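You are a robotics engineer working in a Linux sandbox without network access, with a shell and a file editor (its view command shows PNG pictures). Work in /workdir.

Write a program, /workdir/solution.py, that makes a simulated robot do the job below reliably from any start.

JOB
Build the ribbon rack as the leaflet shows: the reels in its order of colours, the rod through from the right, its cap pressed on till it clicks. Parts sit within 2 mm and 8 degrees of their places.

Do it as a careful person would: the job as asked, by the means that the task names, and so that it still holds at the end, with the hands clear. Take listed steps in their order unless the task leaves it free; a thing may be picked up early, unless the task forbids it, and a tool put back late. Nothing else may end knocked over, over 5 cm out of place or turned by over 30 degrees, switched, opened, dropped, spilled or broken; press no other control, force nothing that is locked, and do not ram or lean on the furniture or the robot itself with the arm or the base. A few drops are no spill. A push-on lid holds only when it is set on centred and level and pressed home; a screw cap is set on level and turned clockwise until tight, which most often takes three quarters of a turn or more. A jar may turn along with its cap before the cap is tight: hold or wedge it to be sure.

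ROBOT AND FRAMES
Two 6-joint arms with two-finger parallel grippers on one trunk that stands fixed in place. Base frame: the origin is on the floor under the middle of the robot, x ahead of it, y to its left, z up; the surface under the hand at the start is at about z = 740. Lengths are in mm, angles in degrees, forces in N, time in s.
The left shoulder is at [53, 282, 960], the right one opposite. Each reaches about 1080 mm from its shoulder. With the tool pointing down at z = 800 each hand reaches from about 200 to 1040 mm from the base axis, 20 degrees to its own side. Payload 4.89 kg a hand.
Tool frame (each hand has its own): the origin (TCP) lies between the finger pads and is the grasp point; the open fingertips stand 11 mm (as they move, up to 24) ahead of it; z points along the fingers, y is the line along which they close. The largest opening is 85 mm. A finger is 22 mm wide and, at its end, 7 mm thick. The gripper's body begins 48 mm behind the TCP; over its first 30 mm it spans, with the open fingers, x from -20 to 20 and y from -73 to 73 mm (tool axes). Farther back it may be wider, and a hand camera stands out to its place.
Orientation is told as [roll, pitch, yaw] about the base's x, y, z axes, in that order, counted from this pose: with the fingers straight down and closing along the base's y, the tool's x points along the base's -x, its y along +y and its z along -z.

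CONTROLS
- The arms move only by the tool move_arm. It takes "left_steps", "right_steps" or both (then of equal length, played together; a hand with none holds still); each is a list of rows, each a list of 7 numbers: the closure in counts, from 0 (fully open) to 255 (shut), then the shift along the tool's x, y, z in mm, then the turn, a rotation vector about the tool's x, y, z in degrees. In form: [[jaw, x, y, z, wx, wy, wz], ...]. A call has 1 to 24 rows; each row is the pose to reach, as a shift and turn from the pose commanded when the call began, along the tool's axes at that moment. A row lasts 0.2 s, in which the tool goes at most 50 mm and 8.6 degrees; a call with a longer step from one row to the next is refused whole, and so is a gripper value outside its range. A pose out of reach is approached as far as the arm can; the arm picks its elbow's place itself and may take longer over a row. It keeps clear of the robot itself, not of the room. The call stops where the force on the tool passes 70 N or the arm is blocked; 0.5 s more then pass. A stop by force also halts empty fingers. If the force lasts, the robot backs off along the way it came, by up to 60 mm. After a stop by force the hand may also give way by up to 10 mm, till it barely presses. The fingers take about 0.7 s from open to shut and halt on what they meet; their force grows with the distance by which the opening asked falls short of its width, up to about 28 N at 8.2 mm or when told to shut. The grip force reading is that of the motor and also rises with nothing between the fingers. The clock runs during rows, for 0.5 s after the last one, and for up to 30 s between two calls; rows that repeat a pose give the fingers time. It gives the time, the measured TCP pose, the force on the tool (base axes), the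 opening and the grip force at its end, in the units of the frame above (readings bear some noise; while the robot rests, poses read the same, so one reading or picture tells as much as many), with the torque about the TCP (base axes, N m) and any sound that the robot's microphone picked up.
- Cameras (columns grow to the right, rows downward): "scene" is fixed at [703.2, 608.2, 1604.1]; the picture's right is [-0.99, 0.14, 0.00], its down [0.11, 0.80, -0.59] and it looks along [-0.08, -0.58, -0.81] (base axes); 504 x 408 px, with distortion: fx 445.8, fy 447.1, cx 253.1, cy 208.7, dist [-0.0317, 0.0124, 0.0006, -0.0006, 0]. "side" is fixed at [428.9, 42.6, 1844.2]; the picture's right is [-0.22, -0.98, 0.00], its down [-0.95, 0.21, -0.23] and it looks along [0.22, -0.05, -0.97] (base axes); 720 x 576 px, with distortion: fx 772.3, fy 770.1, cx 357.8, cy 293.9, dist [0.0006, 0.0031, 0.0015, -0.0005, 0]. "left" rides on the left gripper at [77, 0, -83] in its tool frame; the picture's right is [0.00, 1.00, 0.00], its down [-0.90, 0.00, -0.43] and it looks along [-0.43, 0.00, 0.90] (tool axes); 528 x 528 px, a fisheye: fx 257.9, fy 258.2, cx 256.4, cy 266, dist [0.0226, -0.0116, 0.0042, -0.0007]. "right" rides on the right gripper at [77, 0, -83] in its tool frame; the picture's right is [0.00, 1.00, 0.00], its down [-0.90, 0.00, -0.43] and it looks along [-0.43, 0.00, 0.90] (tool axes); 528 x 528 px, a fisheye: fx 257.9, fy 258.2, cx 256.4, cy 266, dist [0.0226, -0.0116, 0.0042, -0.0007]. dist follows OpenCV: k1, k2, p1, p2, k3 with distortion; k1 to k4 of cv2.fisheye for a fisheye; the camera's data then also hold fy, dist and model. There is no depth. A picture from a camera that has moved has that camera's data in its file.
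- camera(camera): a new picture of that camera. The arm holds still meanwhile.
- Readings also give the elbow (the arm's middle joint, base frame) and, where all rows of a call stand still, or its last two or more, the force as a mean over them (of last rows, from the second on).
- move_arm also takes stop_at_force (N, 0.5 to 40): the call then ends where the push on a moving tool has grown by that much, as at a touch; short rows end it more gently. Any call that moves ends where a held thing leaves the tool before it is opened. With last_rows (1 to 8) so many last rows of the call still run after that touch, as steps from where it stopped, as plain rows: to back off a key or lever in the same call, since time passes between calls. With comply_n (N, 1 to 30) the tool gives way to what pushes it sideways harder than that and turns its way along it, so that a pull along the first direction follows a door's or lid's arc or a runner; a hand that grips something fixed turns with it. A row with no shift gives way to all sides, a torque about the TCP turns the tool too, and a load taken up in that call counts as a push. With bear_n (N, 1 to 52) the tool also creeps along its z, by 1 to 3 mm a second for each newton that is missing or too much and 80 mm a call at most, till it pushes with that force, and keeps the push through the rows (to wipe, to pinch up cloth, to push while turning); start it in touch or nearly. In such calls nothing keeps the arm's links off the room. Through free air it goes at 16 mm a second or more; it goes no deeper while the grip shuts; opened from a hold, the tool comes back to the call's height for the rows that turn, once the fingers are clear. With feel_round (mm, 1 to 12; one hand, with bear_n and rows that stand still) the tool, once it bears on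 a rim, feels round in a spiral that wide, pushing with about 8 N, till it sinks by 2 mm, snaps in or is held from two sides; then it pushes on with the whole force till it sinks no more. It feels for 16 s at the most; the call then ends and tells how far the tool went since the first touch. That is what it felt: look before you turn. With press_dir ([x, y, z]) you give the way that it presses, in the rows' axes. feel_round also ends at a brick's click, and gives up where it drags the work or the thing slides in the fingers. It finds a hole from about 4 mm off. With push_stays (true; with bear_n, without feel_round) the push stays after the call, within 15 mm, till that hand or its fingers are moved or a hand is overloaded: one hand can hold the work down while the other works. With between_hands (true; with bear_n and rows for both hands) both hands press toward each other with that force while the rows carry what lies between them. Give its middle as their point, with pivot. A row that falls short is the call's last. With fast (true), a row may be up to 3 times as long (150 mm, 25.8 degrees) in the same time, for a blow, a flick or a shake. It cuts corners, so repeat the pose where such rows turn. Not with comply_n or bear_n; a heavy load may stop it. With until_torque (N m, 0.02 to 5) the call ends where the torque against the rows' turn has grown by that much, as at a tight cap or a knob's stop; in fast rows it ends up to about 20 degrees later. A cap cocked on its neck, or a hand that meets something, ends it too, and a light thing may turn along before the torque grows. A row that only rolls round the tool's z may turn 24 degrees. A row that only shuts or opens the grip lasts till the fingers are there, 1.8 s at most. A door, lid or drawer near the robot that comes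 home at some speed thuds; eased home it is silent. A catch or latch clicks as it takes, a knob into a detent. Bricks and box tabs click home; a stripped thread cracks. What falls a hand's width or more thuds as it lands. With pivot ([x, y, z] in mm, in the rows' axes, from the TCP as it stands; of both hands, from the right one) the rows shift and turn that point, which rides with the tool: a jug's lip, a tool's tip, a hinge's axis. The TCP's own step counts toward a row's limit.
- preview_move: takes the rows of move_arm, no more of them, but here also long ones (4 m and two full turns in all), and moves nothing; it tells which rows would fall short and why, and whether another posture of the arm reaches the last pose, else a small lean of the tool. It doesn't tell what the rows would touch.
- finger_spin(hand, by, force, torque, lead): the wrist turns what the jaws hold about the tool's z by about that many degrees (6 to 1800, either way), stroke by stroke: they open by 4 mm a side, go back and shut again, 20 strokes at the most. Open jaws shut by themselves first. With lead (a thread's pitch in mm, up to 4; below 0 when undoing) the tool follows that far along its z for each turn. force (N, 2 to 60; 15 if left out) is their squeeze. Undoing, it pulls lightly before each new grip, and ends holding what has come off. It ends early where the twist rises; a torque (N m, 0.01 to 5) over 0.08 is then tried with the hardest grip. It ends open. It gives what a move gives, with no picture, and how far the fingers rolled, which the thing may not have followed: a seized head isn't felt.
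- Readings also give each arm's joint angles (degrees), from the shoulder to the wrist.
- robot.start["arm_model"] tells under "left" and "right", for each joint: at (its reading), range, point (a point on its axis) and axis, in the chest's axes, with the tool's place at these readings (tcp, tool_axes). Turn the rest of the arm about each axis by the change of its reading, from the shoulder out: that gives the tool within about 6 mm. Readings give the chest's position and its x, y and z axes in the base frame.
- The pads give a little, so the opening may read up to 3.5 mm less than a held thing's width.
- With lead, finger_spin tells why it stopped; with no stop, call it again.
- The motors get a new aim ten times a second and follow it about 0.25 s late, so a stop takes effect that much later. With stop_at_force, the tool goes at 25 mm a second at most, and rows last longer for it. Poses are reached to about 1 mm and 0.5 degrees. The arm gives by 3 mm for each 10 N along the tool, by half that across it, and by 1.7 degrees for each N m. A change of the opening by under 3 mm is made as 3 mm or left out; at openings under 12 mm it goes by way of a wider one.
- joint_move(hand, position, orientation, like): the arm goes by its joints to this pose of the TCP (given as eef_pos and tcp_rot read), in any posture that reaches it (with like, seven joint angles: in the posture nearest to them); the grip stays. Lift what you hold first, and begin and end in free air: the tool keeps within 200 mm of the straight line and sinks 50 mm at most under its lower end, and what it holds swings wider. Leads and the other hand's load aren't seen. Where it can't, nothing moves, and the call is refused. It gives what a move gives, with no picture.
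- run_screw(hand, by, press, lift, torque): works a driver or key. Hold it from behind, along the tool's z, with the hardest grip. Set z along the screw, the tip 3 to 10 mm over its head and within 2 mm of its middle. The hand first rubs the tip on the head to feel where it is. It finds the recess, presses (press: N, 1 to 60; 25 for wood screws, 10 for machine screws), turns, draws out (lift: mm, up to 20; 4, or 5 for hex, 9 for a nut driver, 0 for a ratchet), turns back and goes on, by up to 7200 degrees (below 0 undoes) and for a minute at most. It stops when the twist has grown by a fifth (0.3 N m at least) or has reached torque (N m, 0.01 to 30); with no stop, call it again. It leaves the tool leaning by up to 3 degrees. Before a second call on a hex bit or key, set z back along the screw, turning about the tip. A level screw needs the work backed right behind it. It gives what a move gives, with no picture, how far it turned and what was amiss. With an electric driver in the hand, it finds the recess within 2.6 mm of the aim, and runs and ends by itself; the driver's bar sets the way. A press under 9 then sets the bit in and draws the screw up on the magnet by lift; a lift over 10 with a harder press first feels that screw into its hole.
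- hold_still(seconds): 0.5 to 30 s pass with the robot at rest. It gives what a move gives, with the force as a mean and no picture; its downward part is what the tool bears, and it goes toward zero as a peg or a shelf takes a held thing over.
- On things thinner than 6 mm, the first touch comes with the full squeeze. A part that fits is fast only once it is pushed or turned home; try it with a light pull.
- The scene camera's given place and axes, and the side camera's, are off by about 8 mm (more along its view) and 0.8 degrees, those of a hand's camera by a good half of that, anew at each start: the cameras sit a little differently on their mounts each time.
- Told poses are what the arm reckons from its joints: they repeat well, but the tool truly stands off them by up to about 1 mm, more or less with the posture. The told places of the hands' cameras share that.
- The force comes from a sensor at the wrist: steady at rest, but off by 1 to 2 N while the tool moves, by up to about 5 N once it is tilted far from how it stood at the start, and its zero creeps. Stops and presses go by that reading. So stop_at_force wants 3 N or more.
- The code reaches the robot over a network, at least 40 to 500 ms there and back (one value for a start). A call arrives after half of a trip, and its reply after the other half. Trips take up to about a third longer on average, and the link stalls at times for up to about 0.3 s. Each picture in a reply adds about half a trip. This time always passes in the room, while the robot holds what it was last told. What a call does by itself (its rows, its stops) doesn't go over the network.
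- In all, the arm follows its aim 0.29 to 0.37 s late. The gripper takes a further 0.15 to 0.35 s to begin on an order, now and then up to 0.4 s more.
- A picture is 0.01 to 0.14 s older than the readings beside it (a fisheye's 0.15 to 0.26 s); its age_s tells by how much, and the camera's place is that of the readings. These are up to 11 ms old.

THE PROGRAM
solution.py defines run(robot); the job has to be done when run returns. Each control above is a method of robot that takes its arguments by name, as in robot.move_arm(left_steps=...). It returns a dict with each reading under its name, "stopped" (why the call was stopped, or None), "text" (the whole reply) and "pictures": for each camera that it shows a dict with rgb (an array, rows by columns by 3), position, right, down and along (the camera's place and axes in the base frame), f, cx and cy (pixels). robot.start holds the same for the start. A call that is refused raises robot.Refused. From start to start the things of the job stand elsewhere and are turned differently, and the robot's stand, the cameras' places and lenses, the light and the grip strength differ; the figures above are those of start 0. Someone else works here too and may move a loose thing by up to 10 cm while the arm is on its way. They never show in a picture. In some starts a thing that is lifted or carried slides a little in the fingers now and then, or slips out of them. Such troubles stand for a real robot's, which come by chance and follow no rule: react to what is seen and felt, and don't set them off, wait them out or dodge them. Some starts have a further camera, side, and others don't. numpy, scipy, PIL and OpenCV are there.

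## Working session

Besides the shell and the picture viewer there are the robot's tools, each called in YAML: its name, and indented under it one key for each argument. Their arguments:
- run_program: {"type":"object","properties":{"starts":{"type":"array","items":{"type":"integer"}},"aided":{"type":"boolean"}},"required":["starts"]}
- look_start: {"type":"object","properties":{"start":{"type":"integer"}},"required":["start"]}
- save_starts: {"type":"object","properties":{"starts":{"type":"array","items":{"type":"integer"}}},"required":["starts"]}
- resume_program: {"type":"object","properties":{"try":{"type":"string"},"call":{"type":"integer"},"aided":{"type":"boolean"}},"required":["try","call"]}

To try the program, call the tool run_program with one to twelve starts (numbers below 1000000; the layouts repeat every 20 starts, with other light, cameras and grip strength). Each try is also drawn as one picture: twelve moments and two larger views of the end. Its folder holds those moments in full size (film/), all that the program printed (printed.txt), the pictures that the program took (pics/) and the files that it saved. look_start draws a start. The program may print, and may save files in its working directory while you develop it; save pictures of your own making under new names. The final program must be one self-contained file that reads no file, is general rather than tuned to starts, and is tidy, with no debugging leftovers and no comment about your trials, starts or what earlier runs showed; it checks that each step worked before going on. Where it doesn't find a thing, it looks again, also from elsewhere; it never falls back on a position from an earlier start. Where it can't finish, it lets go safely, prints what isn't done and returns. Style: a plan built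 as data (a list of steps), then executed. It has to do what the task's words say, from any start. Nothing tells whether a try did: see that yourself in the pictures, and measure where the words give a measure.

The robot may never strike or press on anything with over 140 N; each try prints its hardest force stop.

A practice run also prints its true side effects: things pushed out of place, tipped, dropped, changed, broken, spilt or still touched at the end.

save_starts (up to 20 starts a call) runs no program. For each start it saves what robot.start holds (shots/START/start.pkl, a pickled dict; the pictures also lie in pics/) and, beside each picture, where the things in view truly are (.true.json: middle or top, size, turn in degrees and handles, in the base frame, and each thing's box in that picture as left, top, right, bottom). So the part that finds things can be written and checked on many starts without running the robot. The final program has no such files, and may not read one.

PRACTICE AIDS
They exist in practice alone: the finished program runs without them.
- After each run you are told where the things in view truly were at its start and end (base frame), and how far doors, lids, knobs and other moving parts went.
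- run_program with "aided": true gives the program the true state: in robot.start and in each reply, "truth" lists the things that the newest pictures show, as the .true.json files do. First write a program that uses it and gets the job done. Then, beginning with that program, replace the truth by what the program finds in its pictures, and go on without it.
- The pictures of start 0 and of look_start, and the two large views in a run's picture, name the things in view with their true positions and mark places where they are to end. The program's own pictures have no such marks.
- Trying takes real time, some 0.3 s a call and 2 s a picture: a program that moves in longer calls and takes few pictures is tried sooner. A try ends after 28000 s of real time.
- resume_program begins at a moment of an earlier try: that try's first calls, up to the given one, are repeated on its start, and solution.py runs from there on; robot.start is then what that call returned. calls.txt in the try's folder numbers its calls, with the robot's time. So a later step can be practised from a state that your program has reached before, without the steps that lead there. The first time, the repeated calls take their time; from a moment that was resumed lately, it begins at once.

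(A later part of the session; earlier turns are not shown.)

run_program:
  starts: [81,82,83,84,85,86,87,88]
  aided: true

```text
start 81: the program ran to its end; ended at 1078 s after 379 calls; force stops 0; side effects: none; picture: runs/013_start81/film.png
truly, at the start (base frame, mm): rack base middle [676.0, -6.0, 758.0], turned -99.0 degrees; end cheek middle [647.0, 350.0, 784.0], turned -92.0 degrees; divider middle [558.0, 398.0, 778.0], turned -92.0 degrees; divider middle [557.0, 352.0, 778.0], turned -92.0 degrees; divider middle [554.0, 260.0, 778.0], turned -92.0 degrees; divider middle [648.0, 396.0, 778.0], turned -92.0 degrees; divider middle [646.0, 304.0, 778.0], turned -92.0 degrees; divider middle [644.0, 258.0, 778.0], turned -92.0 degrees; end cheek middle [556.0, 306.0, 784.0], turned -92.0 degrees; ribbon reel middle [664.0, -303.0, 751.0], turned -134.0 degrees; ribbon reel middle [781.0, -223.0, 751.0], turned -122.0 degrees; ribbon reel middle [499.0, -470.0, 751.0], turned 59.0 degrees; ribbon reel middle [644.0, -216.0, 751.0], turned 76.0 degrees; ribbon reel middle [629.0, -400.0, 751.0], turned 97.0 degrees; ribbon reel middle [851.0, -358.0, 751.0], turned 46.0 degrees; ribbon reel middle [442.0, -148.0, 751.0], turned 107.0 degrees
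truly, at the end (base frame, mm): rack base middle [676.0, -6.0, 758.0], turned -99.0 degrees; end cheek middle [671.0, -119.0, 787.0], turned -99.0 degrees; divider middle [677.0, -86.0, 781.0], turned -99.0 degrees; divider middle [687.0, -24.0, 781.0], turned -99.0 degrees; divider middle [697.0, 39.0, 781.0], turned -99.0 degrees; divider middle [682.0, -55.0, 781.0], turned -99.0 degrees; divider middle [692.0, 8.0, 781.0], turned -99.0 degrees; divider middle [702.0, 70.0, 781.0], turned -99.0 degrees; end cheek middle [707.0, 104.0, 787.0], turned -99.0 degrees; ribbon reel middle [704.0, 86.0, 790.0], turned 171.0 degrees; ribbon reel middle [699.0, 55.0, 790.0], turned 171.0 degrees; ribbon reel middle [694.0, 24.0, 790.0], turned -9.0 degrees; ribbon reel middle [689.0, -6.0, 790.0], turned 171.0 degrees; ribbon reel middle [684.0, -38.0, 790.0], turned 171.0 degrees; ribbon reel middle [679.0, -71.0, 790.0], turned 171.0 degrees; ribbon reel middle [674.0, -102.0, 789.0], turned 171.0 degrees
the rack is built

start 82: the program ran to its end; ended at 1061 s after 436 calls; force stops 0; side effects: none; picture: runs/013_start82/film.png
truly, at the start (base frame, mm): rack base middle [662.0, 3.0, 758.0], turned -90.0 degrees; end cheek middle [739.0, 291.0, 784.0], turned -82.0 degrees; divider middle [644.0, 324.0, 778.0], turned -82.0 degrees; divider middle [650.0, 279.0, 778.0], turned -82.0 degrees; divider middle [663.0, 188.0, 778.0], turned -82.0 degrees; divider middle [733.0, 337.0, 778.0], turned -82.0 degrees; divider middle [746.0, 246.0, 778.0], turned -82.0 degrees; divider middle [752.0, 200.0, 778.0], turned -82.0 degrees; end cheek middle [656.0, 233.0, 784.0], turned -82.0 degrees; ribbon reel middle [546.0, -250.0, 751.0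], turned 83.0 degrees; ribbon reel middle [729.0, -199.0, 751.0], turned 136.0 degrees; ribbon reel middle [672.0, -322.0, 751.0], turned -163.0 degrees; ribbon reel middle [503.0, -71.0, 751.0], turned -63.0 degrees; ribbon reel middle [709.0, -459.0, 751.0], turned -12.0 degrees; ribbon reel middle [848.0, -269.0, 751.0], turned -36.0 degrees; ribbon reel middle [510.0, -348.0, 751.0], turned 171.0 degrees
truly, at the end (base frame, mm): rack base middle [662.0, 3.0, 758.0], turned -90.0 degrees; end cheek middle [675.0, -110.0, 787.0], turned -90.0 degrees; divider middle [675.0, -45.0, 781.0], turned -90.0 degrees; divider middle [675.0, -12.0, 781.0], turned -90.0 degrees; divider middle [675.0, 82.0, 781.0], turned -90.0 degrees; divider middle [675.0, -76.0, 781.0], turned -90.0 degrees; divider middle [675.0, 19.0, 781.0], turned -90.0 degrees; divider middle [675.0, 51.0, 781.0], turned -90.0 degrees; end cheek middle [675.0, 116.0, 787.0], turned -90.0 degrees; ribbon reel middle [675.0, 98.0, 789.0], turned 0.0 degrees; ribbon reel middle [675.0, 66.0, 790.0], turned 0.0 degrees; ribbon reel middle [675.0, 36.0, 789.0], turned -180.0 degrees; ribbon reel middle [675.0, 3.0, 790.0], turned 180.0 degrees; ribbon reel middle [675.0, -28.0, 789.0], turned 0.0 degrees; ribbon reel middle [675.0, -60.0, 790.0], turned 0.0 degrees; ribbon reel middle [675.0, -91.0, 790.0], turned -180.0 degrees
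green reel: the green reel is not where it was
rod: the rod does not sit in its place
rod: the rod does not sit in its place
rod: the rod does not sit in its place
rod: the rod does not sit in its place
the rack is built

start 83: the program ran to its end; ended at 1350 s after 543 calls; force stops 0; side effects: none; picture: runs/013_start83/film.png
truly, at the start (base frame, mm): rack base middle [603.0, -2.0, 758.0], turned 171.0 degrees; end cheek middle [737.0, 374.0, 784.0], turned -67.0 degrees; divider middle [636.0, 381.0, 778.0], turned -67.0 degrees; divider middle [654.0, 339.0, 778.0], turned -67.0 degrees; divider middle [690.0, 254.0, 778.0], turned -67.0 degrees; divider middle [719.0, 417.0, 778.0], turned -67.0 degrees; divider middle [755.0, 332.0, 778.0], turned -67.0 degrees; divider middle [773.0, 290.0, 778.0], turned -67.0 degrees; end cheek middle [672.0, 297.0, 784.0], turned -67.0 degrees; ribbon reel middle [651.0, -305.0, 751.0], turned 172.0 degrees; ribbon reel middle [707.0, -148.0, 751.0], turned -35.0 degrees; ribbon reel middle [587.0, -394.0, 751.0], turned 107.0 degrees; ribbon reel middle [540.0, -192.0, 751.0], turned 31.0 degrees; ribbon reel middle [740.0, -453.0, 751.0], turned -114.0 degrees; ribbon reel middle [780.0, -310.0, 751.0], turned -139.0 degrees; ribbon reel middle [410.0, -352.0, 751.0], turned 78.0 degrees
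truly, at the end (base frame, mm): rack base middle [565.0, 14.0, 758.0], turned -90.0 degrees; end cheek middle [578.0, -99.0, 787.0], turned -90.0 degrees; divider middle [578.0, -34.0, 781.0], turned -89.0 degrees; divider middle [578.0, -1.0, 781.0], turned -90.0 degrees; divider middle [578.0, 93.0, 781.0], turned -89.0 degrees; divider middle [578.0, -65.0, 781.0], turned -90.0 degrees; divider middle [578.0, 29.0, 781.0], turned -90.0 degrees; divider middle [578.0, 61.0, 781.0], turned -90.0 degrees; end cheek middle [578.0, 126.0, 787.0], turned -90.0 degrees; ribbon reel middle [578.0, 108.0, 790.0], turned -180.0 degrees; ribbon reel middle [578.0, 78.0, 789.0], turned 0.0 degrees; ribbon reel middle [578.0, 45.0, 789.0], turned -180.0 degrees; ribbon reel middle [578.0, 15.0, 790.0], turned -180.0 degrees; ribbon reel middle [579.0, -17.0, 789.0], turned -180.0 degrees; ribbon reel middle [579.0, -51.0, 790.0], turned 0.0 degrees; ribbon reel middle [579.0, -81.0, 789.0], turned -180.0 degrees
standing the base: the base is not where it was
blue reel: the blue reel has left the right hand
cap: the cap could not be gripped
cap: the cap could not be gripped
cap: the cap could not be gripped
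cap: the cap could not be gripped
cap: the cap could not be gripped
cap: the cap could not be gripped
cap: the cap could not be gripped
cap: the cap could not be gripped
not done: cap, ruler, centring the reels

start 84: the program ran to its end; ended at 1023 s after 404 calls; force stops 0; side effects: none; picture: runs/013_start84/film.png
truly, at the start (base frame, mm): rack base middle [718.0, -90.0, 758.0], turned -86.0 degrees; end cheek middle [776.0, 187.0, 784.0], turned -85.0 degrees; divider middle [682.0, 225.0, 778.0], turned -85.0 degrees; divider middle [686.0, 179.0, 778.0], turned -85.0 degrees; divider middle [693.0, 88.0, 778.0], turned -85.0 degrees; divider middle [772.0, 233.0, 778.0], turned -85.0 degrees; divider middle [779.0, 141.0, 778.0], turned -85.0 degrees; divider middle [783.0, 95.0, 778.0], turned -85.0 degrees; end cheek middle [690.0, 133.0, 784.0], turned -85.0 degrees; ribbon reel middle [696.0, -414.0, 751.0], turned -122.0 degrees; ribbon reel middle [790.0, -292.0, 751.0], turned -176.0 degrees; ribbon reel middle [547.0, -501.0, 751.0], turned 49.0 degrees; ribbon reel middle [602.0, -161.0, 751.0], turned 84.0 degrees; ribbon reel middle [742.0, -540.0, 751.0], turned -16.0 degrees; ribbon reel middle [880.0, -397.0, 751.0], turned 35.0 degrees; ribbon reel middle [600.0, -358.0, 751.0], turned 142.0 degrees
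truly, at the end (base frame, mm): rack base middle [718.0, -90.0, 758.0], turned -86.0 degrees; end cheek middle [739.0, -201.0, 787.0], turned -86.0 degrees; divider middle [734.0, -136.0, 781.0], turned -86.0 degrees; divider middle [732.0, -104.0, 781.0], turned -86.0 degrees; divider middle [725.0, -10.0, 781.0], turned -86.0 degrees; divider middle [736.0, -168.0, 781.0], turned -86.0 degrees; divider middle [730.0, -73.0, 781.0], turned -86.0 degrees; divider middle [727.0, -41.0, 781.0], turned -86.0 degrees; end cheek middle [723.0, 24.0, 787.0], turned -86.0 degrees; ribbon reel middle [724.0, 7.0, 790.0], turned -176.0 degrees; ribbon reel middle [726.0, -25.0, 790.0], turned 4.0 degrees; ribbon reel middle [729.0, -57.0, 790.0], turned 4.0 degrees; ribbon reel middle [731.0, -89.0, 789.0], turned 4.0 degrees; ribbon reel middle [733.0, -120.0, 790.0], turned 4.0 degrees; ribbon reel middle [736.0, -151.0, 789.0], turned -176.0 degrees; ribbon reel middle [738.0, -182.0, 789.0], turned -176.0 degrees
orange reel: the orange reel has left the right hand
rod: the rod does not sit in its place
the rack is built

start 85: the program ran to its end; ended at 1052 s after 440 calls; force stops 0; side effects: none; picture: runs/013_start85/film.png
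truly, at the start (base frame, mm): rack base middle [729.0, 66.0, 758.0], turned -92.0 degrees; end cheek middle [864.0, 396.0, 784.0], turned -102.0 degrees; divider middle [785.0, 459.0, 778.0], turned -102.0 degrees; divider middle [776.0, 414.0, 778.0], turned -102.0 degrees; divider middle [757.0, 324.0, 778.0], turned -102.0 degrees; divider middle [873.0, 441.0, 778.0], turned -102.0 degrees; divider middle [854.0, 351.0, 778.0], turned -102.0 degrees; divider middle [845.0, 306.0, 778.0], turned -102.0 degrees; end cheek middle [766.0, 369.0, 784.0], turned -102.0 degrees; ribbon reel middle [743.0, -249.0, 751.0], turned -160.0 degrees; ribbon reel middle [848.0, -104.0, 751.0], turned 87.0 degrees; ribbon reel middle [469.0, -272.0, 751.0], turned -63.0 degrees; ribbon reel middle [730.0, -126.0, 751.0], turned 89.0 degrees; ribbon reel middle [755.0, -374.0, 751.0], turned -116.0 degrees; ribbon reel middle [847.0, -239.0, 751.0], turned 17.0 degrees; ribbon reel middle [515.0, -185.0, 751.0], turned -9.0 degrees
truly, at the end (base frame, mm): rack base middle [729.0, 66.0, 758.0], turned -92.0 degrees; end cheek middle [739.0, -47.0, 787.0], turned -92.0 degrees; divider middle [740.0, -14.0, 781.0], turned -92.0 degrees; divider middle [742.0, 50.0, 781.0], turned -92.0 degrees; divider middle [743.0, 113.0, 781.0], turned -92.0 degrees; divider middle [741.0, 18.0, 781.0], turned -92.0 degrees; divider middle [743.0, 81.0, 781.0], turned -92.0 degrees; divider middle [744.0, 145.0, 781.0], turned -92.0 degrees; end cheek middle [746.0, 178.0, 787.0], turned -92.0 degrees; ribbon reel middle [745.0, 161.0, 789.0], turned 178.0 degrees; ribbon reel middle [744.0, 129.0, 790.0], turned -2.0 degrees; ribbon reel middle [743.0, 96.0, 789.0], turned -2.0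 degrees; ribbon reel middle [742.0, 65.0, 789.0], turned 178.0 degrees; ribbon reel middle [741.0, 34.0, 789.0], turned 178.0 degrees; ribbon reel middle [740.0, 2.0, 789.0], turned -2.0 degrees; ribbon reel middle [739.0, -30.0, 790.0], turned -2.0 degrees
the rack is built

start 86: the program ran to its end; ended at 959 s after 402 calls; force stops 0; side effects: none; picture: runs/013_start86/film.png
truly, at the start (base frame, mm): rack base middle [735.0, -17.0, 758.0], turned -90.0 degrees; end cheek middle [798.0, 306.0, 784.0], turned -106.0 degrees; divider middle [723.0, 374.0, 778.0], turned -106.0 degrees; divider middle [711.0, 330.0, 778.0], turned -106.0 degrees; divider middle [686.0, 241.0, 778.0], turned -106.0 degrees; divider middle [810.0, 350.0, 778.0], turned -106.0 degrees; divider middle [785.0, 262.0, 778.0], turned -106.0 degrees; divider middle [773.0, 217.0, 778.0], turned -106.0 degrees; end cheek middle [699.0, 286.0, 784.0], turned -106.0 degrees; ribbon reel middle [591.0, -202.0, 751.0], turned 115.0 degrees; ribbon reel middle [879.0, -250.0, 751.0], turned 88.0 degrees; ribbon reel middle [613.0, -461.0, 751.0], turned -17.0 degrees; ribbon reel middle [759.0, -237.0, 751.0], turned 106.0 degrees; ribbon reel middle [760.0, -465.0, 751.0], turned -105.0 degrees; ribbon reel middle [889.0, -383.0, 751.0], turned -156.0 degrees; ribbon reel middle [587.0, -315.0, 751.0], turned 72.0 degrees
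truly, at the end (base frame, mm): rack base middle [736.0, -17.0, 758.0], turned -90.0 degrees; end cheek middle [749.0, -130.0, 787.0], turned -90.0 degrees; divider middle [748.0, -96.0, 781.0], turned -90.0 degrees; divider middle [749.0, -33.0, 781.0], turned -90.0 degrees; divider middle [749.0, 31.0, 781.0], turned -90.0 degrees; divider middle [749.0, -65.0, 781.0], turned -90.0 degrees; divider middle [749.0, 0.0, 781.0], turned -90.0 degrees; divider middle [749.0, 62.0, 781.0], turned -90.0 degrees; end cheek middle [749.0, 96.0, 787.0], turned -90.0 degrees; ribbon reel middle [749.0, 78.0, 790.0], turned 180.0 degrees; ribbon reel middle [749.0, 46.0, 790.0], turned 0.0 degrees; ribbon reel middle [749.0, 16.0, 790.0], turned 0.0 degrees; ribbon reel middle [749.0, -17.0, 789.0], turned 180.0 degrees; ribbon reel middle [749.0, -47.0, 790.0], turned 180.0 degrees; ribbon reel middle [748.0, -80.0, 790.0], turned 0.0 degrees; ribbon reel middle [748.0, -112.0, 790.0], turned 0.0 degrees
the rack is built

start 87: the program ran to its end; ended at 962 s after 381 calls; force stops 0; side effects: none; picture: runs/013_start87/film.png
truly, at the start (base frame, mm): rack base middle [717.0, -1.0, 758.0], turned -93.0 degrees; end cheek middle [686.0, 369.0, 784.0], turned -64.0 degrees; divider middle [585.0, 371.0, 778.0], turned -64.0 degrees; divider middle [606.0, 330.0, 778.0], turned -64.0 degrees; divider middle [646.0, 247.0, 778.0], turned -64.0 degrees; divider middle [666.0, 410.0, 778.0], turned -64.0 degrees; divider middle [707.0, 328.0, 778.0], turned -64.0 degrees; divider middle [727.0, 286.0, 778.0], turned -64.0 degrees; end cheek middle [626.0, 288.0, 784.0], turned -64.0 degrees; ribbon reel middle [726.0, -283.0, 751.0], turned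 90.0 degrees; ribbon reel middle [822.0, -211.0, 751.0], turned 147.0 degrees; ribbon reel middle [514.0, -316.0, 751.0], turned 14.0 degrees; ribbon reel middle [715.0, -177.0, 751.0], turned 92.0 degrees; ribbon reel middle [676.0, -442.0, 751.0], turned -37.0 degrees; ribbon reel middle [894.0, -365.0, 751.0], turned -102.0 degrees; ribbon reel middle [605.0, -257.0, 751.0], turned -14.0 degrees
truly, at the end (base frame, mm): rack base middle [717.0, -2.0, 758.0], turned -93.0 degrees; end cheek middle [723.0, -115.0, 787.0], turned -93.0 degrees; divider middle [727.0, -50.0, 781.0], turned -93.0 degrees; divider middle [729.0, -18.0, 781.0], turned -93.0 degrees; divider middle [734.0, 77.0, 781.0], turned -93.0 degrees; divider middle [725.0, -82.0, 781.0], turned -93.0 degrees; divider middle [731.0, 13.0, 781.0], turned -93.0 degrees; divider middle [732.0, 45.0, 781.0], turned -93.0 degrees; end cheek middle [736.0, 111.0, 787.0], turned -93.0 degrees; ribbon reel middle [735.0, 93.0, 790.0], turned -3.0 degrees; ribbon reel middle [733.0, 61.0, 790.0], turned 177.0 degrees; ribbon reel middle [732.0, 30.0, 790.0], turned -3.0 degrees; ribbon reel middle [730.0, -1.0, 790.0], turned 177.0 degrees; ribbon reel middle [728.0, -33.0, 789.0], turned -3.0 degrees; ribbon reel middle [726.0, -66.0, 789.0], turned -3.0 degrees; ribbon reel middle [724.0, -97.0, 790.0], turned -3.0 degrees
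the rack is built

start 88: the program ran to its end; ended at 1114 s after 423 calls; force stops 0; side effects: none; picture: runs/013_start88/film.png
truly, at the start (base frame, mm): rack base middle [738.0, 57.0, 758.0], turned 92.0 degrees; end cheek middle [690.0, 320.0, 784.0], turned -117.0 degrees; divider middle [630.0, 402.0, 778.0], turned -117.0 degrees; divider middle [610.0, 361.0, 778.0], turned -117.0 degrees; divider middle [568.0, 279.0, 778.0], turned -117.0 degrees; divider middle [711.0, 361.0, 778.0], turned -117.0 degrees; divider middle [669.0, 279.0, 778.0], turned -117.0 degrees; divider middle [648.0, 238.0, 778.0], turned -117.0 degrees; end cheek middle [589.0, 320.0, 784.0], turned -117.0 degrees; ribbon reel middle [743.0, -256.0, 751.0], turned 120.0 degrees; ribbon reel middle [831.0, -137.0, 751.0], turned 85.0 degrees; ribbon reel middle [535.0, -330.0, 751.0], turned 130.0 degrees; ribbon reel middle [692.0, -144.0, 751.0], turned 118.0 degrees; ribbon reel middle [669.0, -382.0, 751.0], turned -178.0 degrees; ribbon reel middle [840.0, -289.0, 751.0], turned 100.0 degrees; ribbon reel middle [652.0, -254.0, 751.0], turned 107.0 degrees
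truly, at the end (base frame, mm): rack base middle [729.0, 45.0, 758.0], turned -90.0 degrees; end cheek middle [742.0, -68.0, 787.0], turned -90.0 degrees; divider middle [742.0, -34.0, 781.0], turned -90.0 degrees; divider middle [742.0, 29.0, 781.0], turned -90.0 degrees; divider middle [742.0, 92.0, 781.0], turned -90.0 degrees; divider middle [742.0, -3.0, 781.0], turned -90.0 degrees; divider middle [742.0, 61.0, 781.0], turned -90.0 degrees; divider middle [742.0, 124.0, 781.0], turned -90.0 degrees; end cheek middle [742.0, 158.0, 787.0], turned -90.0 degrees; ribbon reel middle [742.0, 140.0, 790.0], turned -180.0 degrees; ribbon reel middle [742.0, 108.0, 789.0], turned 0.0 degrees; ribbon reel middle [742.0, 77.0, 790.0], turned -180.0 degrees; ribbon reel middle [742.0, 45.0, 789.0], turned -180.0 degrees; ribbon reel middle [742.0, 14.0, 789.0], turned -180.0 degrees; ribbon reel middle [742.0, -19.0, 790.0], turned 0.0 degrees; ribbon reel middle [742.0, -50.0, 790.0], turned -180.0 degrees
ruler: the ruler has left the right hand
the rack is built
```

```bash
cd /workdir; ls; ls runs | tail -20; wc -l src/*.py
```

```text
__pycache__
build.py
cfg.json
dev.py
ed.py
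fit2.py
fit3.py
fit_base.py
geo.py
lib0.py
mont.py
o1
o2
off.py
ov.py
pics
prog.py
runs
shots
solution.py
src
start0
t1.py
t2.py
t3.py
t_all.py
t_base.py
t_bias.py
t_col.py
t_grip.py
t_ik.py
t_neg.py
t_plan.py
t_rod.py
t_z.py
tail_dev.py
tail_survey.py
tr.py
v
xb.npy
xb2.npy
007_start54
007_start55
007_start56
007_start57
007_start58
007_start59
008_start60
008_start63
009_start60
010_start60
011_start60
012_start60
013_start81
013_start82
013_start83
013_start84
013_start85
013_start86
013_start87
013_start88
   29 src/00_head.py
  209 src/10_geometry.py
  219 src/20_parts.py
  423 src/30_vision.py
  158 src/40_arm.py
  239 src/50_bench.py
  131 src/60_grips.py
  189 src/70_handling.py
  315 src/80_steps.py
   77 src/90_plan.py
 1989 total
```

```bash
cd /workdir; cat src/00_head.py src/10_geometry.py src/20_parts.py
```

```text
"""Builds the ribbon rack: cheeks, dividers, reels, rod, cap and ruler.

Each part has a known shape. It is found by fitting that shape to the hand
cameras' pictures, taken with a grip that also suits its seat, measured in the
fingers beside the rack, and let in under a force guard. A part that is not
where it was, or that leaves the fingers, is searched for and taken again.
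The job itself is the list PLAN at the end of the file.
"""
import collections
import contextlib
import functools
import itertools
import re
from dataclasses import dataclass, field

import cv2
import numpy as np
from numpy.linalg import norm
from scipy.ndimage import maximum_filter1d
from scipy.optimize import least_squares, linear_sum_assignment
from scipy.spatial.transform import Rotation

TABLE = 740.0


class Setback(Exception):
    """Something did not go as planned; the step may be tried again."""


# --------------------------------------------------------------------------
# Poses (4 x 4 matrices, mm and degrees)
# --------------------------------------------------------------------------
X, Y, Z = np.eye(3)


def pose(at=(0, 0, 0), axes=None):
    out = np.eye(4)
    out[:3, 3] = at
    if axes is not None:
        out[:3, :3] = axes
    return out


def turn(axis, degrees):
    return pose(axes=rotation(np.asarray(axis, float) * degrees))


def rotation(vector):
    return cv2.Rodrigues(np.radians(np.asarray(vector, float)))[0]


def rotation_vector(axes):
    return Rotation.from_matrix(axes[:3, :3]).as_rotvec(degrees=True)


def inverse(T):
    return pose(-T[:3, :3].T @ T[:3, 3], T[:3, :3].T)


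def place(T, points):
    return np.asarray(points, float) @ T[:3, :3].T + T[:3, 3]


def shifted(T, by):
    return pose(by) @ T


def nudged(T, step, about=(0, 0, 0)):
    """T shifted by step[:3] and turned by step[3:] about a point, in its own axes."""
    axes = rotation(step[3:6])
    return T @ pose(step[:3] + about - axes @ about, axes)


def between(A, B, share):
    spin = rotation_vector(A[:3, :3].T @ B[:3, :3])
    return pose(A[:3, 3] + share * (B[:3, 3] - A[:3, 3]), A[:3, :3] @ rotation(share * spin))


def gap(A, B):
    """Distance and angle between two poses."""
    cosine = (np.sum(A[:3, :3] * B[:3, :3]) - 1) / 2
    return norm(A[:3, 3] - B[:3, 3]), np.degrees(np.arccos(np.clip(cosine, -1, 1)))


def unit(v):
    return v / (norm(v, axis=-1, keepdims=True) + 1e-12)


def heading(T):
    return np.degrees(np.arctan2(T[1, 0], T[0, 0]))


def wrap(degrees):
    return (degrees + 180) % 360 - 180


def rolled_like(T, other):
    """T turned about its x axis so that its y axis is nearest to another's."""
    return T @ turn(X, np.degrees(np.arctan2(T[:3, 2] @ other[:3, 1], T[:3, 1] @ other[:3, 1])))


def on_table(x, y, yaw, height=0.0):
    return pose((x, y, TABLE + height)) @ turn(Z, yaw)


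# --------------------------------------------------------------------------
# Shapes: convex solids for hiding and collisions, sampled edges for fitting
# --------------------------------------------------------------------------
ALONG_X = pose(axes=np.array([Y, Z, X]).T)


def arc(radius, centre=(0, 0), start=0, end=360, step=10):
    a = np.radians(np.arange(start, end + (end - start < 360), step))
    return np.c_[np.cos(a), np.sin(a)] * radius + centre


def rectangle(x0, x1, y0, y1):
    return np.array([(x0, y0), (x1, y0), (x1, y1), (x0, y1)], float)


class Shape:
    def __init__(self, spacing=3.0):
        self.spacing, self.solids, self.rows, self.hulls = spacing, [], [], []
        self.gleaming = False       # whether the edges drawn next are of polished metal

    def edge(self, a, b, n1, n2, sharp=True):
        a, b = np.array(a, float), np.array(b, float)
        count = max(1, int(norm(b - a) / self.spacing + 0.41))
        for share in (np.arange(count) + 0.5) / count:
            self.rows.append([*(a + share * (b - a)), *unit(b - a), *n1, *n2, sharp, self.gleaming])

    def mark(self, outline, z, up=1, frame=pose()):
        """A closed line on a flat face: the rim of a hole or a printed ring."""
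        ring = place(frame, np.c_[outline, np.full(len(outline), z)])
        normal = frame[:3, 2] * up
        for a, b in zip(ring, np.roll(ring, -1, 0)):
            self.edge(a, b, normal, normal)
        return self

    def prism(self, outline, z0, z1, frame=pose(), rims=(True, True), ribs=True, lowest=-np.inf):
        """A convex outline (counter-clockwise), drawn out along the frame's z."""
        low, high = (place(frame, np.c_[outline, np.full(len(outline), z)]) for z in (z0, z1))
        up = frame[:3, 2]
        sides = unit(np.cross(np.roll(low, -1, 0) - low, up))
        normals = np.vstack([sides, -up, up])
        offsets = np.r_[np.sum(sides * low, 1), -up @ low[0], up @ high[0]]
        corners = np.vstack([low, high])
        middle = corners.mean(0)
        self.solids.append((normals, offsets, middle, norm(corners - middle, axis=1).max()))
        self.hulls.append(corners)
        for i, side in enumerate(sides):
            j = (i + 1) % len(sides)
            raised = max(low[i, 2], low[j, 2]) > lowest
            if rims[0] and raised:
                self.edge(low[i], low[j], side, -up)
            if rims[1] and raised:
                self.edge(high[i], high[j], side, up)
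            if ribs and low[i, 2] > lowest:
                self.edge(low[i], high[i], sides[i - 1], side, sides[i - 1] @ side < 0.8)
        return self

    def box(self, x0, x1, y0, y1, z0, z1, **options):
        return self.prism(rectangle(x0, x1, y0, y1), z0, z1, **options)

    def add(self, other, at):
        back = at[:3, :3].T
        self.rows += list(np.c_[place(at, other.points), other.tangents @ back, other.n1 @ back, other.n2 @ back,
                                other.sharp, other.shiny])
        self.solids += [(normals @ back, offsets + normals @ back @ at[:3, 3], place(at, middle), radius)
                        for normals, offsets, middle, radius in other.solids]
        self.hulls += [place(at, hull) for hull in other.hulls]
        return self

    def done(self):
        rows = np.array(self.rows)
        self.points, self.tangents, self.n1, self.n2 = (rows[:, i:i + 3] for i in (0, 3, 6, 9))
        self.sharp, self.shiny = rows[:, 12] > 0, rows[:, 13] > 0
        self.corners = np.vstack(self.hulls)
        self.lows, self.highs = np.array([(hull.min(0), hull.max(0)) for hull in self.hulls]).transpose(1, 0, 2)
        self.low, self.high = self.corners.min(0), self.corners.max(0)
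        self.middle = (self.low + self.high) / 2
        self.radius = norm(self.corners - self.middle, axis=1).max()
        return self

    def distance(self, points):
        """Least distance of each point from the solids (below 0 inside)."""
        return np.min([(points @ n.T - d).max(-1) for n, d, _, _ in self.solids], 0)

    def filling(self, solids, count=90):
        """Points spread through some of the solids."""
        chance = np.random.default_rng(0)
        corners = np.vstack([self.hulls[i] for i in solids])
        points = chance.uniform(corners.min(0), corners.max(0), (40 * count, 3))
        inside = [(points @ self.solids[i][0].T < self.solids[i][1]).all(1) for i in solids]
        return points[np.any(inside, 0)][:count]

    def hides(self, points, eye, grown=-0.15):
        """Which points have a solid between them and the eye."""
        hidden = np.zeros(len(points), bool)
        rays = eye - points
        length = norm(rays, axis=1) + 1e-9
        for normals, offsets, middle, radius in self.solids:
            near = np.flatnonzero(norm(np.cross(middle - points, rays), axis=1) < (radius + 3) * length)
            if len(near):
                speed = rays[near] @ normals.T
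                at = (offsets + grown - points[near] @ normals.T) / np.where(speed == 0, 1e-12, speed)
                enter = np.where(speed < 0, at, 0).max(1)
                leave = np.where(speed >= 0, at, 1).min(1)
                hidden[near] |= enter < leave
        return hidden

    def outline(self, eye):
        """Indices of the edge samples that show from the eye."""
        rays = unit(eye - self.points)
        f1, f2 = np.sum(rays * self.n1, 1), np.sum(rays * self.n2, 1)
        shown = np.flatnonzero(np.where(self.sharp, np.maximum(f1, f2) > 0.12, f1 * f2 < 0))
        return shown[~self.hides(self.points[shown], eye)]


def clearance(moving, poses, fixed, at, reach=12.0):
    """Least distance between a shape at any of some poses and another shape, up to reach."""
    relative = inverse(at) @ np.asarray(poses)
    centres = (moving.lows + moving.highs) / 2 @ relative[:, :3, :3].transpose(0, 2, 1) + relative[:, None, :3, 3]
    halves = (moving.highs - moving.lows) / 2 @ np.abs(relative[:, :3, :3]).transpose(0, 2, 1) + reach
    relative = relative[((centres + halves > fixed.low) & (centres - halves < fixed.high)).all(2).any(1)]
    least = reach
    if not len(relative):
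        return least
    for solid, other, frames in ((fixed, moving, relative), (moving, fixed, np.linalg.inv(relative))):
        points = (other.points @ frames[:, :3, :3].transpose(0, 2, 1) + frames[:, None, :3, 3]).reshape(-1, 3)
        points = points[((points > solid.low - reach) & (points < solid.high + reach)).all(1)]
        near = ((points > solid.lows[:, None] - reach) & (points < solid.highs[:, None] + reach)).all(2)
        for i in np.flatnonzero(near.any(1)):
            normals, offsets = solid.solids[i][:2]
            least = min(least, (points[near[i]] @ normals.T - offsets).max(1).min())
    return least


# --------------------------------------------------------------------------
# The kit. Rack axes: x along the rod from left to right, y to the back, z up.
# Every part is drawn as it sits in the rack, and is gripped along its y.
# --------------------------------------------------------------------------
PITCH = 31.8
AXIS_Y, AXIS_Z, ROD_Z = 13.0, 50.0, 49.4
SLOT_FLOOR, BASE_TOP, CRADLE_TOP = 8.0, 20.0, 36.0
CHEEK_X, CHEEK_FACE = 113.3, 117.8
PEG_X, PEG_Y, PEG_TOP = 90.0, -39.5, 30.0
ROD_LENGTH, KNOB_LENGTH, CAP_LENGTH = 254.0, 18.0, 22.0
HOLDER_SLOTS = [(46 * i - 69, 45 * j, 5) for i in range(4) for j in (-1, 1)]
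HALF_TURN = turn(Z, 180)


def base_shape():
    shape = Shape(4).box(-127, 127, -53, 53, 0, BASE_TOP)
    slots = [((i - 2.5) * PITCH, 2.9) for i in range(6)] + [(-CHEEK_X, 4.9), (CHEEK_X, 4.9)]
    for x, half in slots:
        shape.mark(rectangle(x - half, x + half, AXIS_Y - 24.4, AXIS_Y + 24.4), BASE_TOP)
    for bay, side in itertools.product(range(-3, 4), (1, -1)):
        wedge = np.array([(8.2, BASE_TOP), (24, BASE_TOP), (24, CRADLE_TOP - 0.2)])[::side]
        shape.prism(wedge * (side, 1) + (AXIS_Y, 0), bay * PITCH - 12, bay * PITCH + 12, ALONG_X,
                    lowest=BASE_TOP + 0.1)
    for x in (-PEG_X, PEG_X):
        shape.prism(arc(2.7, (x, PEG_Y), step=30), BASE_TOP, PEG_TOP, rims=(False, True))
    return shape.done()


def add_plate(shape, thickness, height, at=(0, 0, 0)):
    frame = pose(at) @ ALONG_X
    outline = np.vstack([[(-24.07, 0), (24.07, 0)], arc(24.07, (0, height - 24), 0, 180)])
    shape.prism(outline, -thickness / 2, thickness / 2, frame)
    for side in (1, -1):
        shape.mark(arc(4.75, (0, 42), step=30), side * thickness / 2, side, frame)
    return shape


def reel_shape():
    shape = Shape(4).prism(arc(25.6), -9.8, 9.8, ALONG_X)
    for side in (1, -1):
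        shape.prism(arc(27), *sorted((9.8 * side, 11 * side)), ALONG_X, rims=(side < 0, side > 0), ribs=False)
        shape.mark(arc(11, step=20), side * 11, side, ALONG_X)
        shape.mark(arc(6, step=30), side * 11, side, ALONG_X)
    return shape.done()


def cap_shape():
    shape = Shape().prism(arc(11.1, step=15), 2 - CAP_LENGTH, 0, ALONG_X, rims=(False, True))
    shape.prism(arc(9, step=15), -CAP_LENGTH, 2 - CAP_LENGTH, ALONG_X, rims=(True, False), ribs=False)
    return shape.mark(arc(4.2, step=30), 0, 1, ALONG_X).done()


def knob_shape():
    shape = Shape().prism(arc(11, step=15), 0, KNOB_LENGTH - 2, ALONG_X, rims=(True, False))
    return shape.prism(arc(9, step=15), KNOB_LENGTH - 2, KNOB_LENGTH, ALONG_X, rims=(False, True), ribs=False).done()


def rod_shape():
    shape = knob_shape()
    shape.spacing, shape.gleaming = 6, True
    shape.prism(arc(4, step=22.5), 6 - ROD_LENGTH, 0, ALONG_X, rims=(False, False))
    shape.prism(arc(1.5, step=60), -ROD_LENGTH, 6 - ROD_LENGTH, ALONG_X, rims=(True, False), ribs=False)
    return shape.done()


def ruler_shape():
    shape = Shape(4).box(-100, 100, -9, 9, 0, 10)
    for x in (-PEG_X, PEG_X):
        shape.mark(arc(3.5, (x, 0), step=20), 10)
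    return shape.done()


def holder_shape(plates=()):
    shape = Shape(5).box(-90, 90, -80, 80, 0, 15)
    for at in plates:
        add_plate(shape, 6, 68, at)
    return shape.done()


def stand_shape():
    shape = Shape(5).box(-91, 91, -12, 12, 0, 4)
    for x, y in itertools.product((-85, 85), (-8.2, 8.2)):
        shape.box(x - 6, x + 6, y - 3.8, y + 3.8, 4, 22)
    return shape.done()


def room_shape():
    """The leaflet on its easel, the wall and the sill, from the middle of the leaflet's foot."""
    across = pose(axes=np.array([X, Z, -Y]).T)
    shape = Shape(10)
    for z in np.arange(0, 260, 26):
        step = np.array([(0.57 * z, z), (195, z), (195, z + 26), (0.57 * (z + 26), z + 26)])
        shape.prism(step, -210, 210, across, ribs=False)
    shape.spacing = 60
    return shape.box(195, 400, -700, 700, 0, 900).box(135, 200, -700, 700, 255, 380).done()


def fingertip(opening):
    """How far the fingertips stand ahead of the TCP."""
    return float(np.interp(opening, (0, 13, 35, 53, 70, 85), (24, 24.3, 23.3, 20.7, 16.5, 11)))


@functools.lru_cache(maxsize=None)
def gripper_shape(opening, camera=True):
    tip, g = fingertip(opening), opening / 2
    shape = Shape(4)
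    for side in (1, -1):
        def mirrored(points):
            return (np.array(points, float) * (side, 1))[::side]
        shape.spacing = 3
        shape.prism(mirrored(rectangle(g, g + 7, tip - 38, tip)), -11, 11, ALONG_X)
        shape.prism(mirrored(rectangle(g + 7, g + 13.5, tip - 42, tip - 7)), -8, 8, ALONG_X)
        shape.spacing = 5
        linkage = cv2.convexHull(np.float32([(g + 1, tip - 38), (g + 13, tip - 38), (g + 34, tip - 44),
                                             (70, -72), (70, -96), (7, -96), (7, -64)]))[:, 0]
        shape.prism(mirrored(linkage), -19, 19, ALONG_X)
    shape.prism(np.array([(-43, -103), (43, -103), (43, -80), (22, -47), (-22, -47), (-43, -80)]), -16, 16, ALONG_X)
    shape.spacing = 7
    shape.box(-57, -28, -19, 19, -122, -82)
    if camera:
        across = pose(axes=np.array([X, Z, -Y]).T)
        shape.prism(np.array([(37, -130), (76, -118), (102, -106), (92, -84), (37, -116)]), -14, 14, across)
    shape.spacing = 12
    return shape.prism(arc(39, step=20), -200, -102).done()


# Colour ranges against the table's: (red over blue), (green over both), (lightness), as logarithms.
PAINTS = {
    "table": ((-0.22, 0.17), (-0.07, 0.07), (-0.9, 0.6)),
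    "paper": ((0.15, 0.55), (-0.08, 0.1), (0.08, 2)),
    "wood": ((0.4, 1.7), (-0.05, 0.22), (-1.3, 2)),
    "pale": ((0.4, 1.15), (-0.02, 0.17), (-0.9, 2)),
    "dark": ((0.38, 1.5), (-0.2, 0.05), (-3, -0.05)),
    "brass": ((0.35, 1.8), (0.04, 0.5), (-0.7, 2)),
}
WHITE = 0.28                        # white's red over blue, against the table's
RIBBONS = {"red": -26, "orange": 4, "yellow": 27, "green": 90, "blue": -175, "purple": -112, "pink": -52}  # hues

# How far a fit may shift (mm) and turn (degrees) a pose along each axis.
RESTING = np.array([4, 4, 0.5, 0.2, 0.2, 4])
LOOSE = np.array([4, 4, 4, 6, 6, 6])
PINCHED = np.array([4, 0.8, 4, 1.5, 8, 1.5])
SETTLED = np.array([1, 1, 0.5, 0.2, 0.2, 0.5])
CLAMPED = np.array([4, 0.01, 4, 0.01, 8, 0.01])
SEATED = np.array([2, 0.4, 0.4, 0.6, 0.8, 0.8])


@dataclass(eq=False)
class Kind:
    shape: Shape
    rests: list                     # the poses in which it can lie on a table, the usual one first
    painted: tuple = (0,)           # which of its solids show its paint
    width: float = 0.0              # between the pads
    face: tuple = (0, 0, 0, 0)      # x and z ranges over which the pads can bear
    holds: tuple = ()               # x, z and how far the fingertips reach past there; the best first
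    round: bool = False             # the same all round its x axis
    flips: tuple = (0, 180)         # turns of the tool about its own axis with which it may be held
    reversible: bool = False        # fits its seat either way round
    approach: tuple = (0, 0, 20)    # from its seat to where it is lined up
    leans: tuple = (0,)             # angles about its x at which it can go in
    short: float = 1.0              # it may be let go this far short of its seat
    track: tuple = (0,)             # how far along the rod from its seat it may be found
    play: float = 0.0               # and how far from it it still counts as seated
    bulk: Shape = None              # what of it no other part can pass through
    filling: np.ndarray = field(init=False)

    def __post_init__(self):
        self.bulk, self.filling = self.bulk or self.shape, self.shape.filling(self.painted)


def lying(height, tilt=90):
    return pose((0, 0, height)) @ turn(Y, -tilt)


def plate_kind(thickness, height, grips):
    return Kind(add_plate(Shape(), thickness, height).done(), [lying(thickness / 2), pose()], width=48,
                face=(-thickness / 2, thickness / 2, 1, height - 24), holds=[(0, z, 5) for z in grips],
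                reversible=True, approach=(0, 0, 44), short=6, play=1)


BASE = Kind(base_shape(), [pose()], width=48, face=(-12, 12, 21, 35), holds=[(0, 28, 6)])
CHEEK = plate_kind(9, 78, (38, 42, 34, 24, 14))
DIVIDER = plate_kind(5, 66, (35, 38, 31, 24, 14))
REEL = Kind(reel_shape(), [lying(11), lying(27, 0)], width=54, face=(-11, 11, 0, 0), holds=[(0, 0, 12), (0, 0, 7)],
            round=True, reversible=True, approach=(0, 0, 72), short=7, track=(0, -1.5, 1.5, -3, 3), play=2.5)
ROD = Kind(rod_shape(), [lying(20, 0), lying(11, 1.6)], width=8, face=(-240, -2, 0, 0),
           holds=[(x, 0, 10) for x in (-58, -72, -90)], round=True, approach=(ROD_LENGTH + 12, 0, 0),
           flips=(0,), leans=(0, 20, -20), short=121, track=range(0, 200, 3), bulk=knob_shape())
CAP = Kind(cap_shape(), [lying(0, -90), lying(11, 0), lying(CAP_LENGTH)], width=22, face=(-20, 0, 0, 0),
           holds=[(-13, 0, 8), (-13, 0, 4)], round=True, approach=(-28, 0, 0), leans=(0, 20, -20), short=10,
           track=range(0, -16, -2))
RULER = Kind(ruler_shape(), [pose()], width=18, face=(-95, 95, 0.5, 10), holds=[(x, 9, 5) for x in (0, -30, 30)],
             reversible=True, approach=(0, 0, 22), leans=(0, 5, -5), short=6.5)
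FULL_HOLDER = Kind(holder_shape(HOLDER_SLOTS), [pose()], painted=range(1, 9))
HOLDER = Kind(holder_shape(), [pose()])
STAND = Kind(stand_shape(), [pose()])
ROOM = Kind(room_shape(), [pose()])


@dataclass(eq=False)
class Thing:
    name: str
    kind: Kind
    paint: str = None
    pose: np.ndarray = None         # where it is, or was last seen
    leeway: np.ndarray = None       # how it is free to move there; None while it is lost
    home: np.ndarray = None         # its place in the rack, from when its turn has come
    seat: np.ndarray = None         # just how it sits there, once it does
    spurned: list = field(default_factory=list)     # tool poses with which taking it has failed

    @property
    def shape(self):
        return self.kind.shape

    @property
    def middle(self):
        return place(self.pose, self.shape.middle)
```

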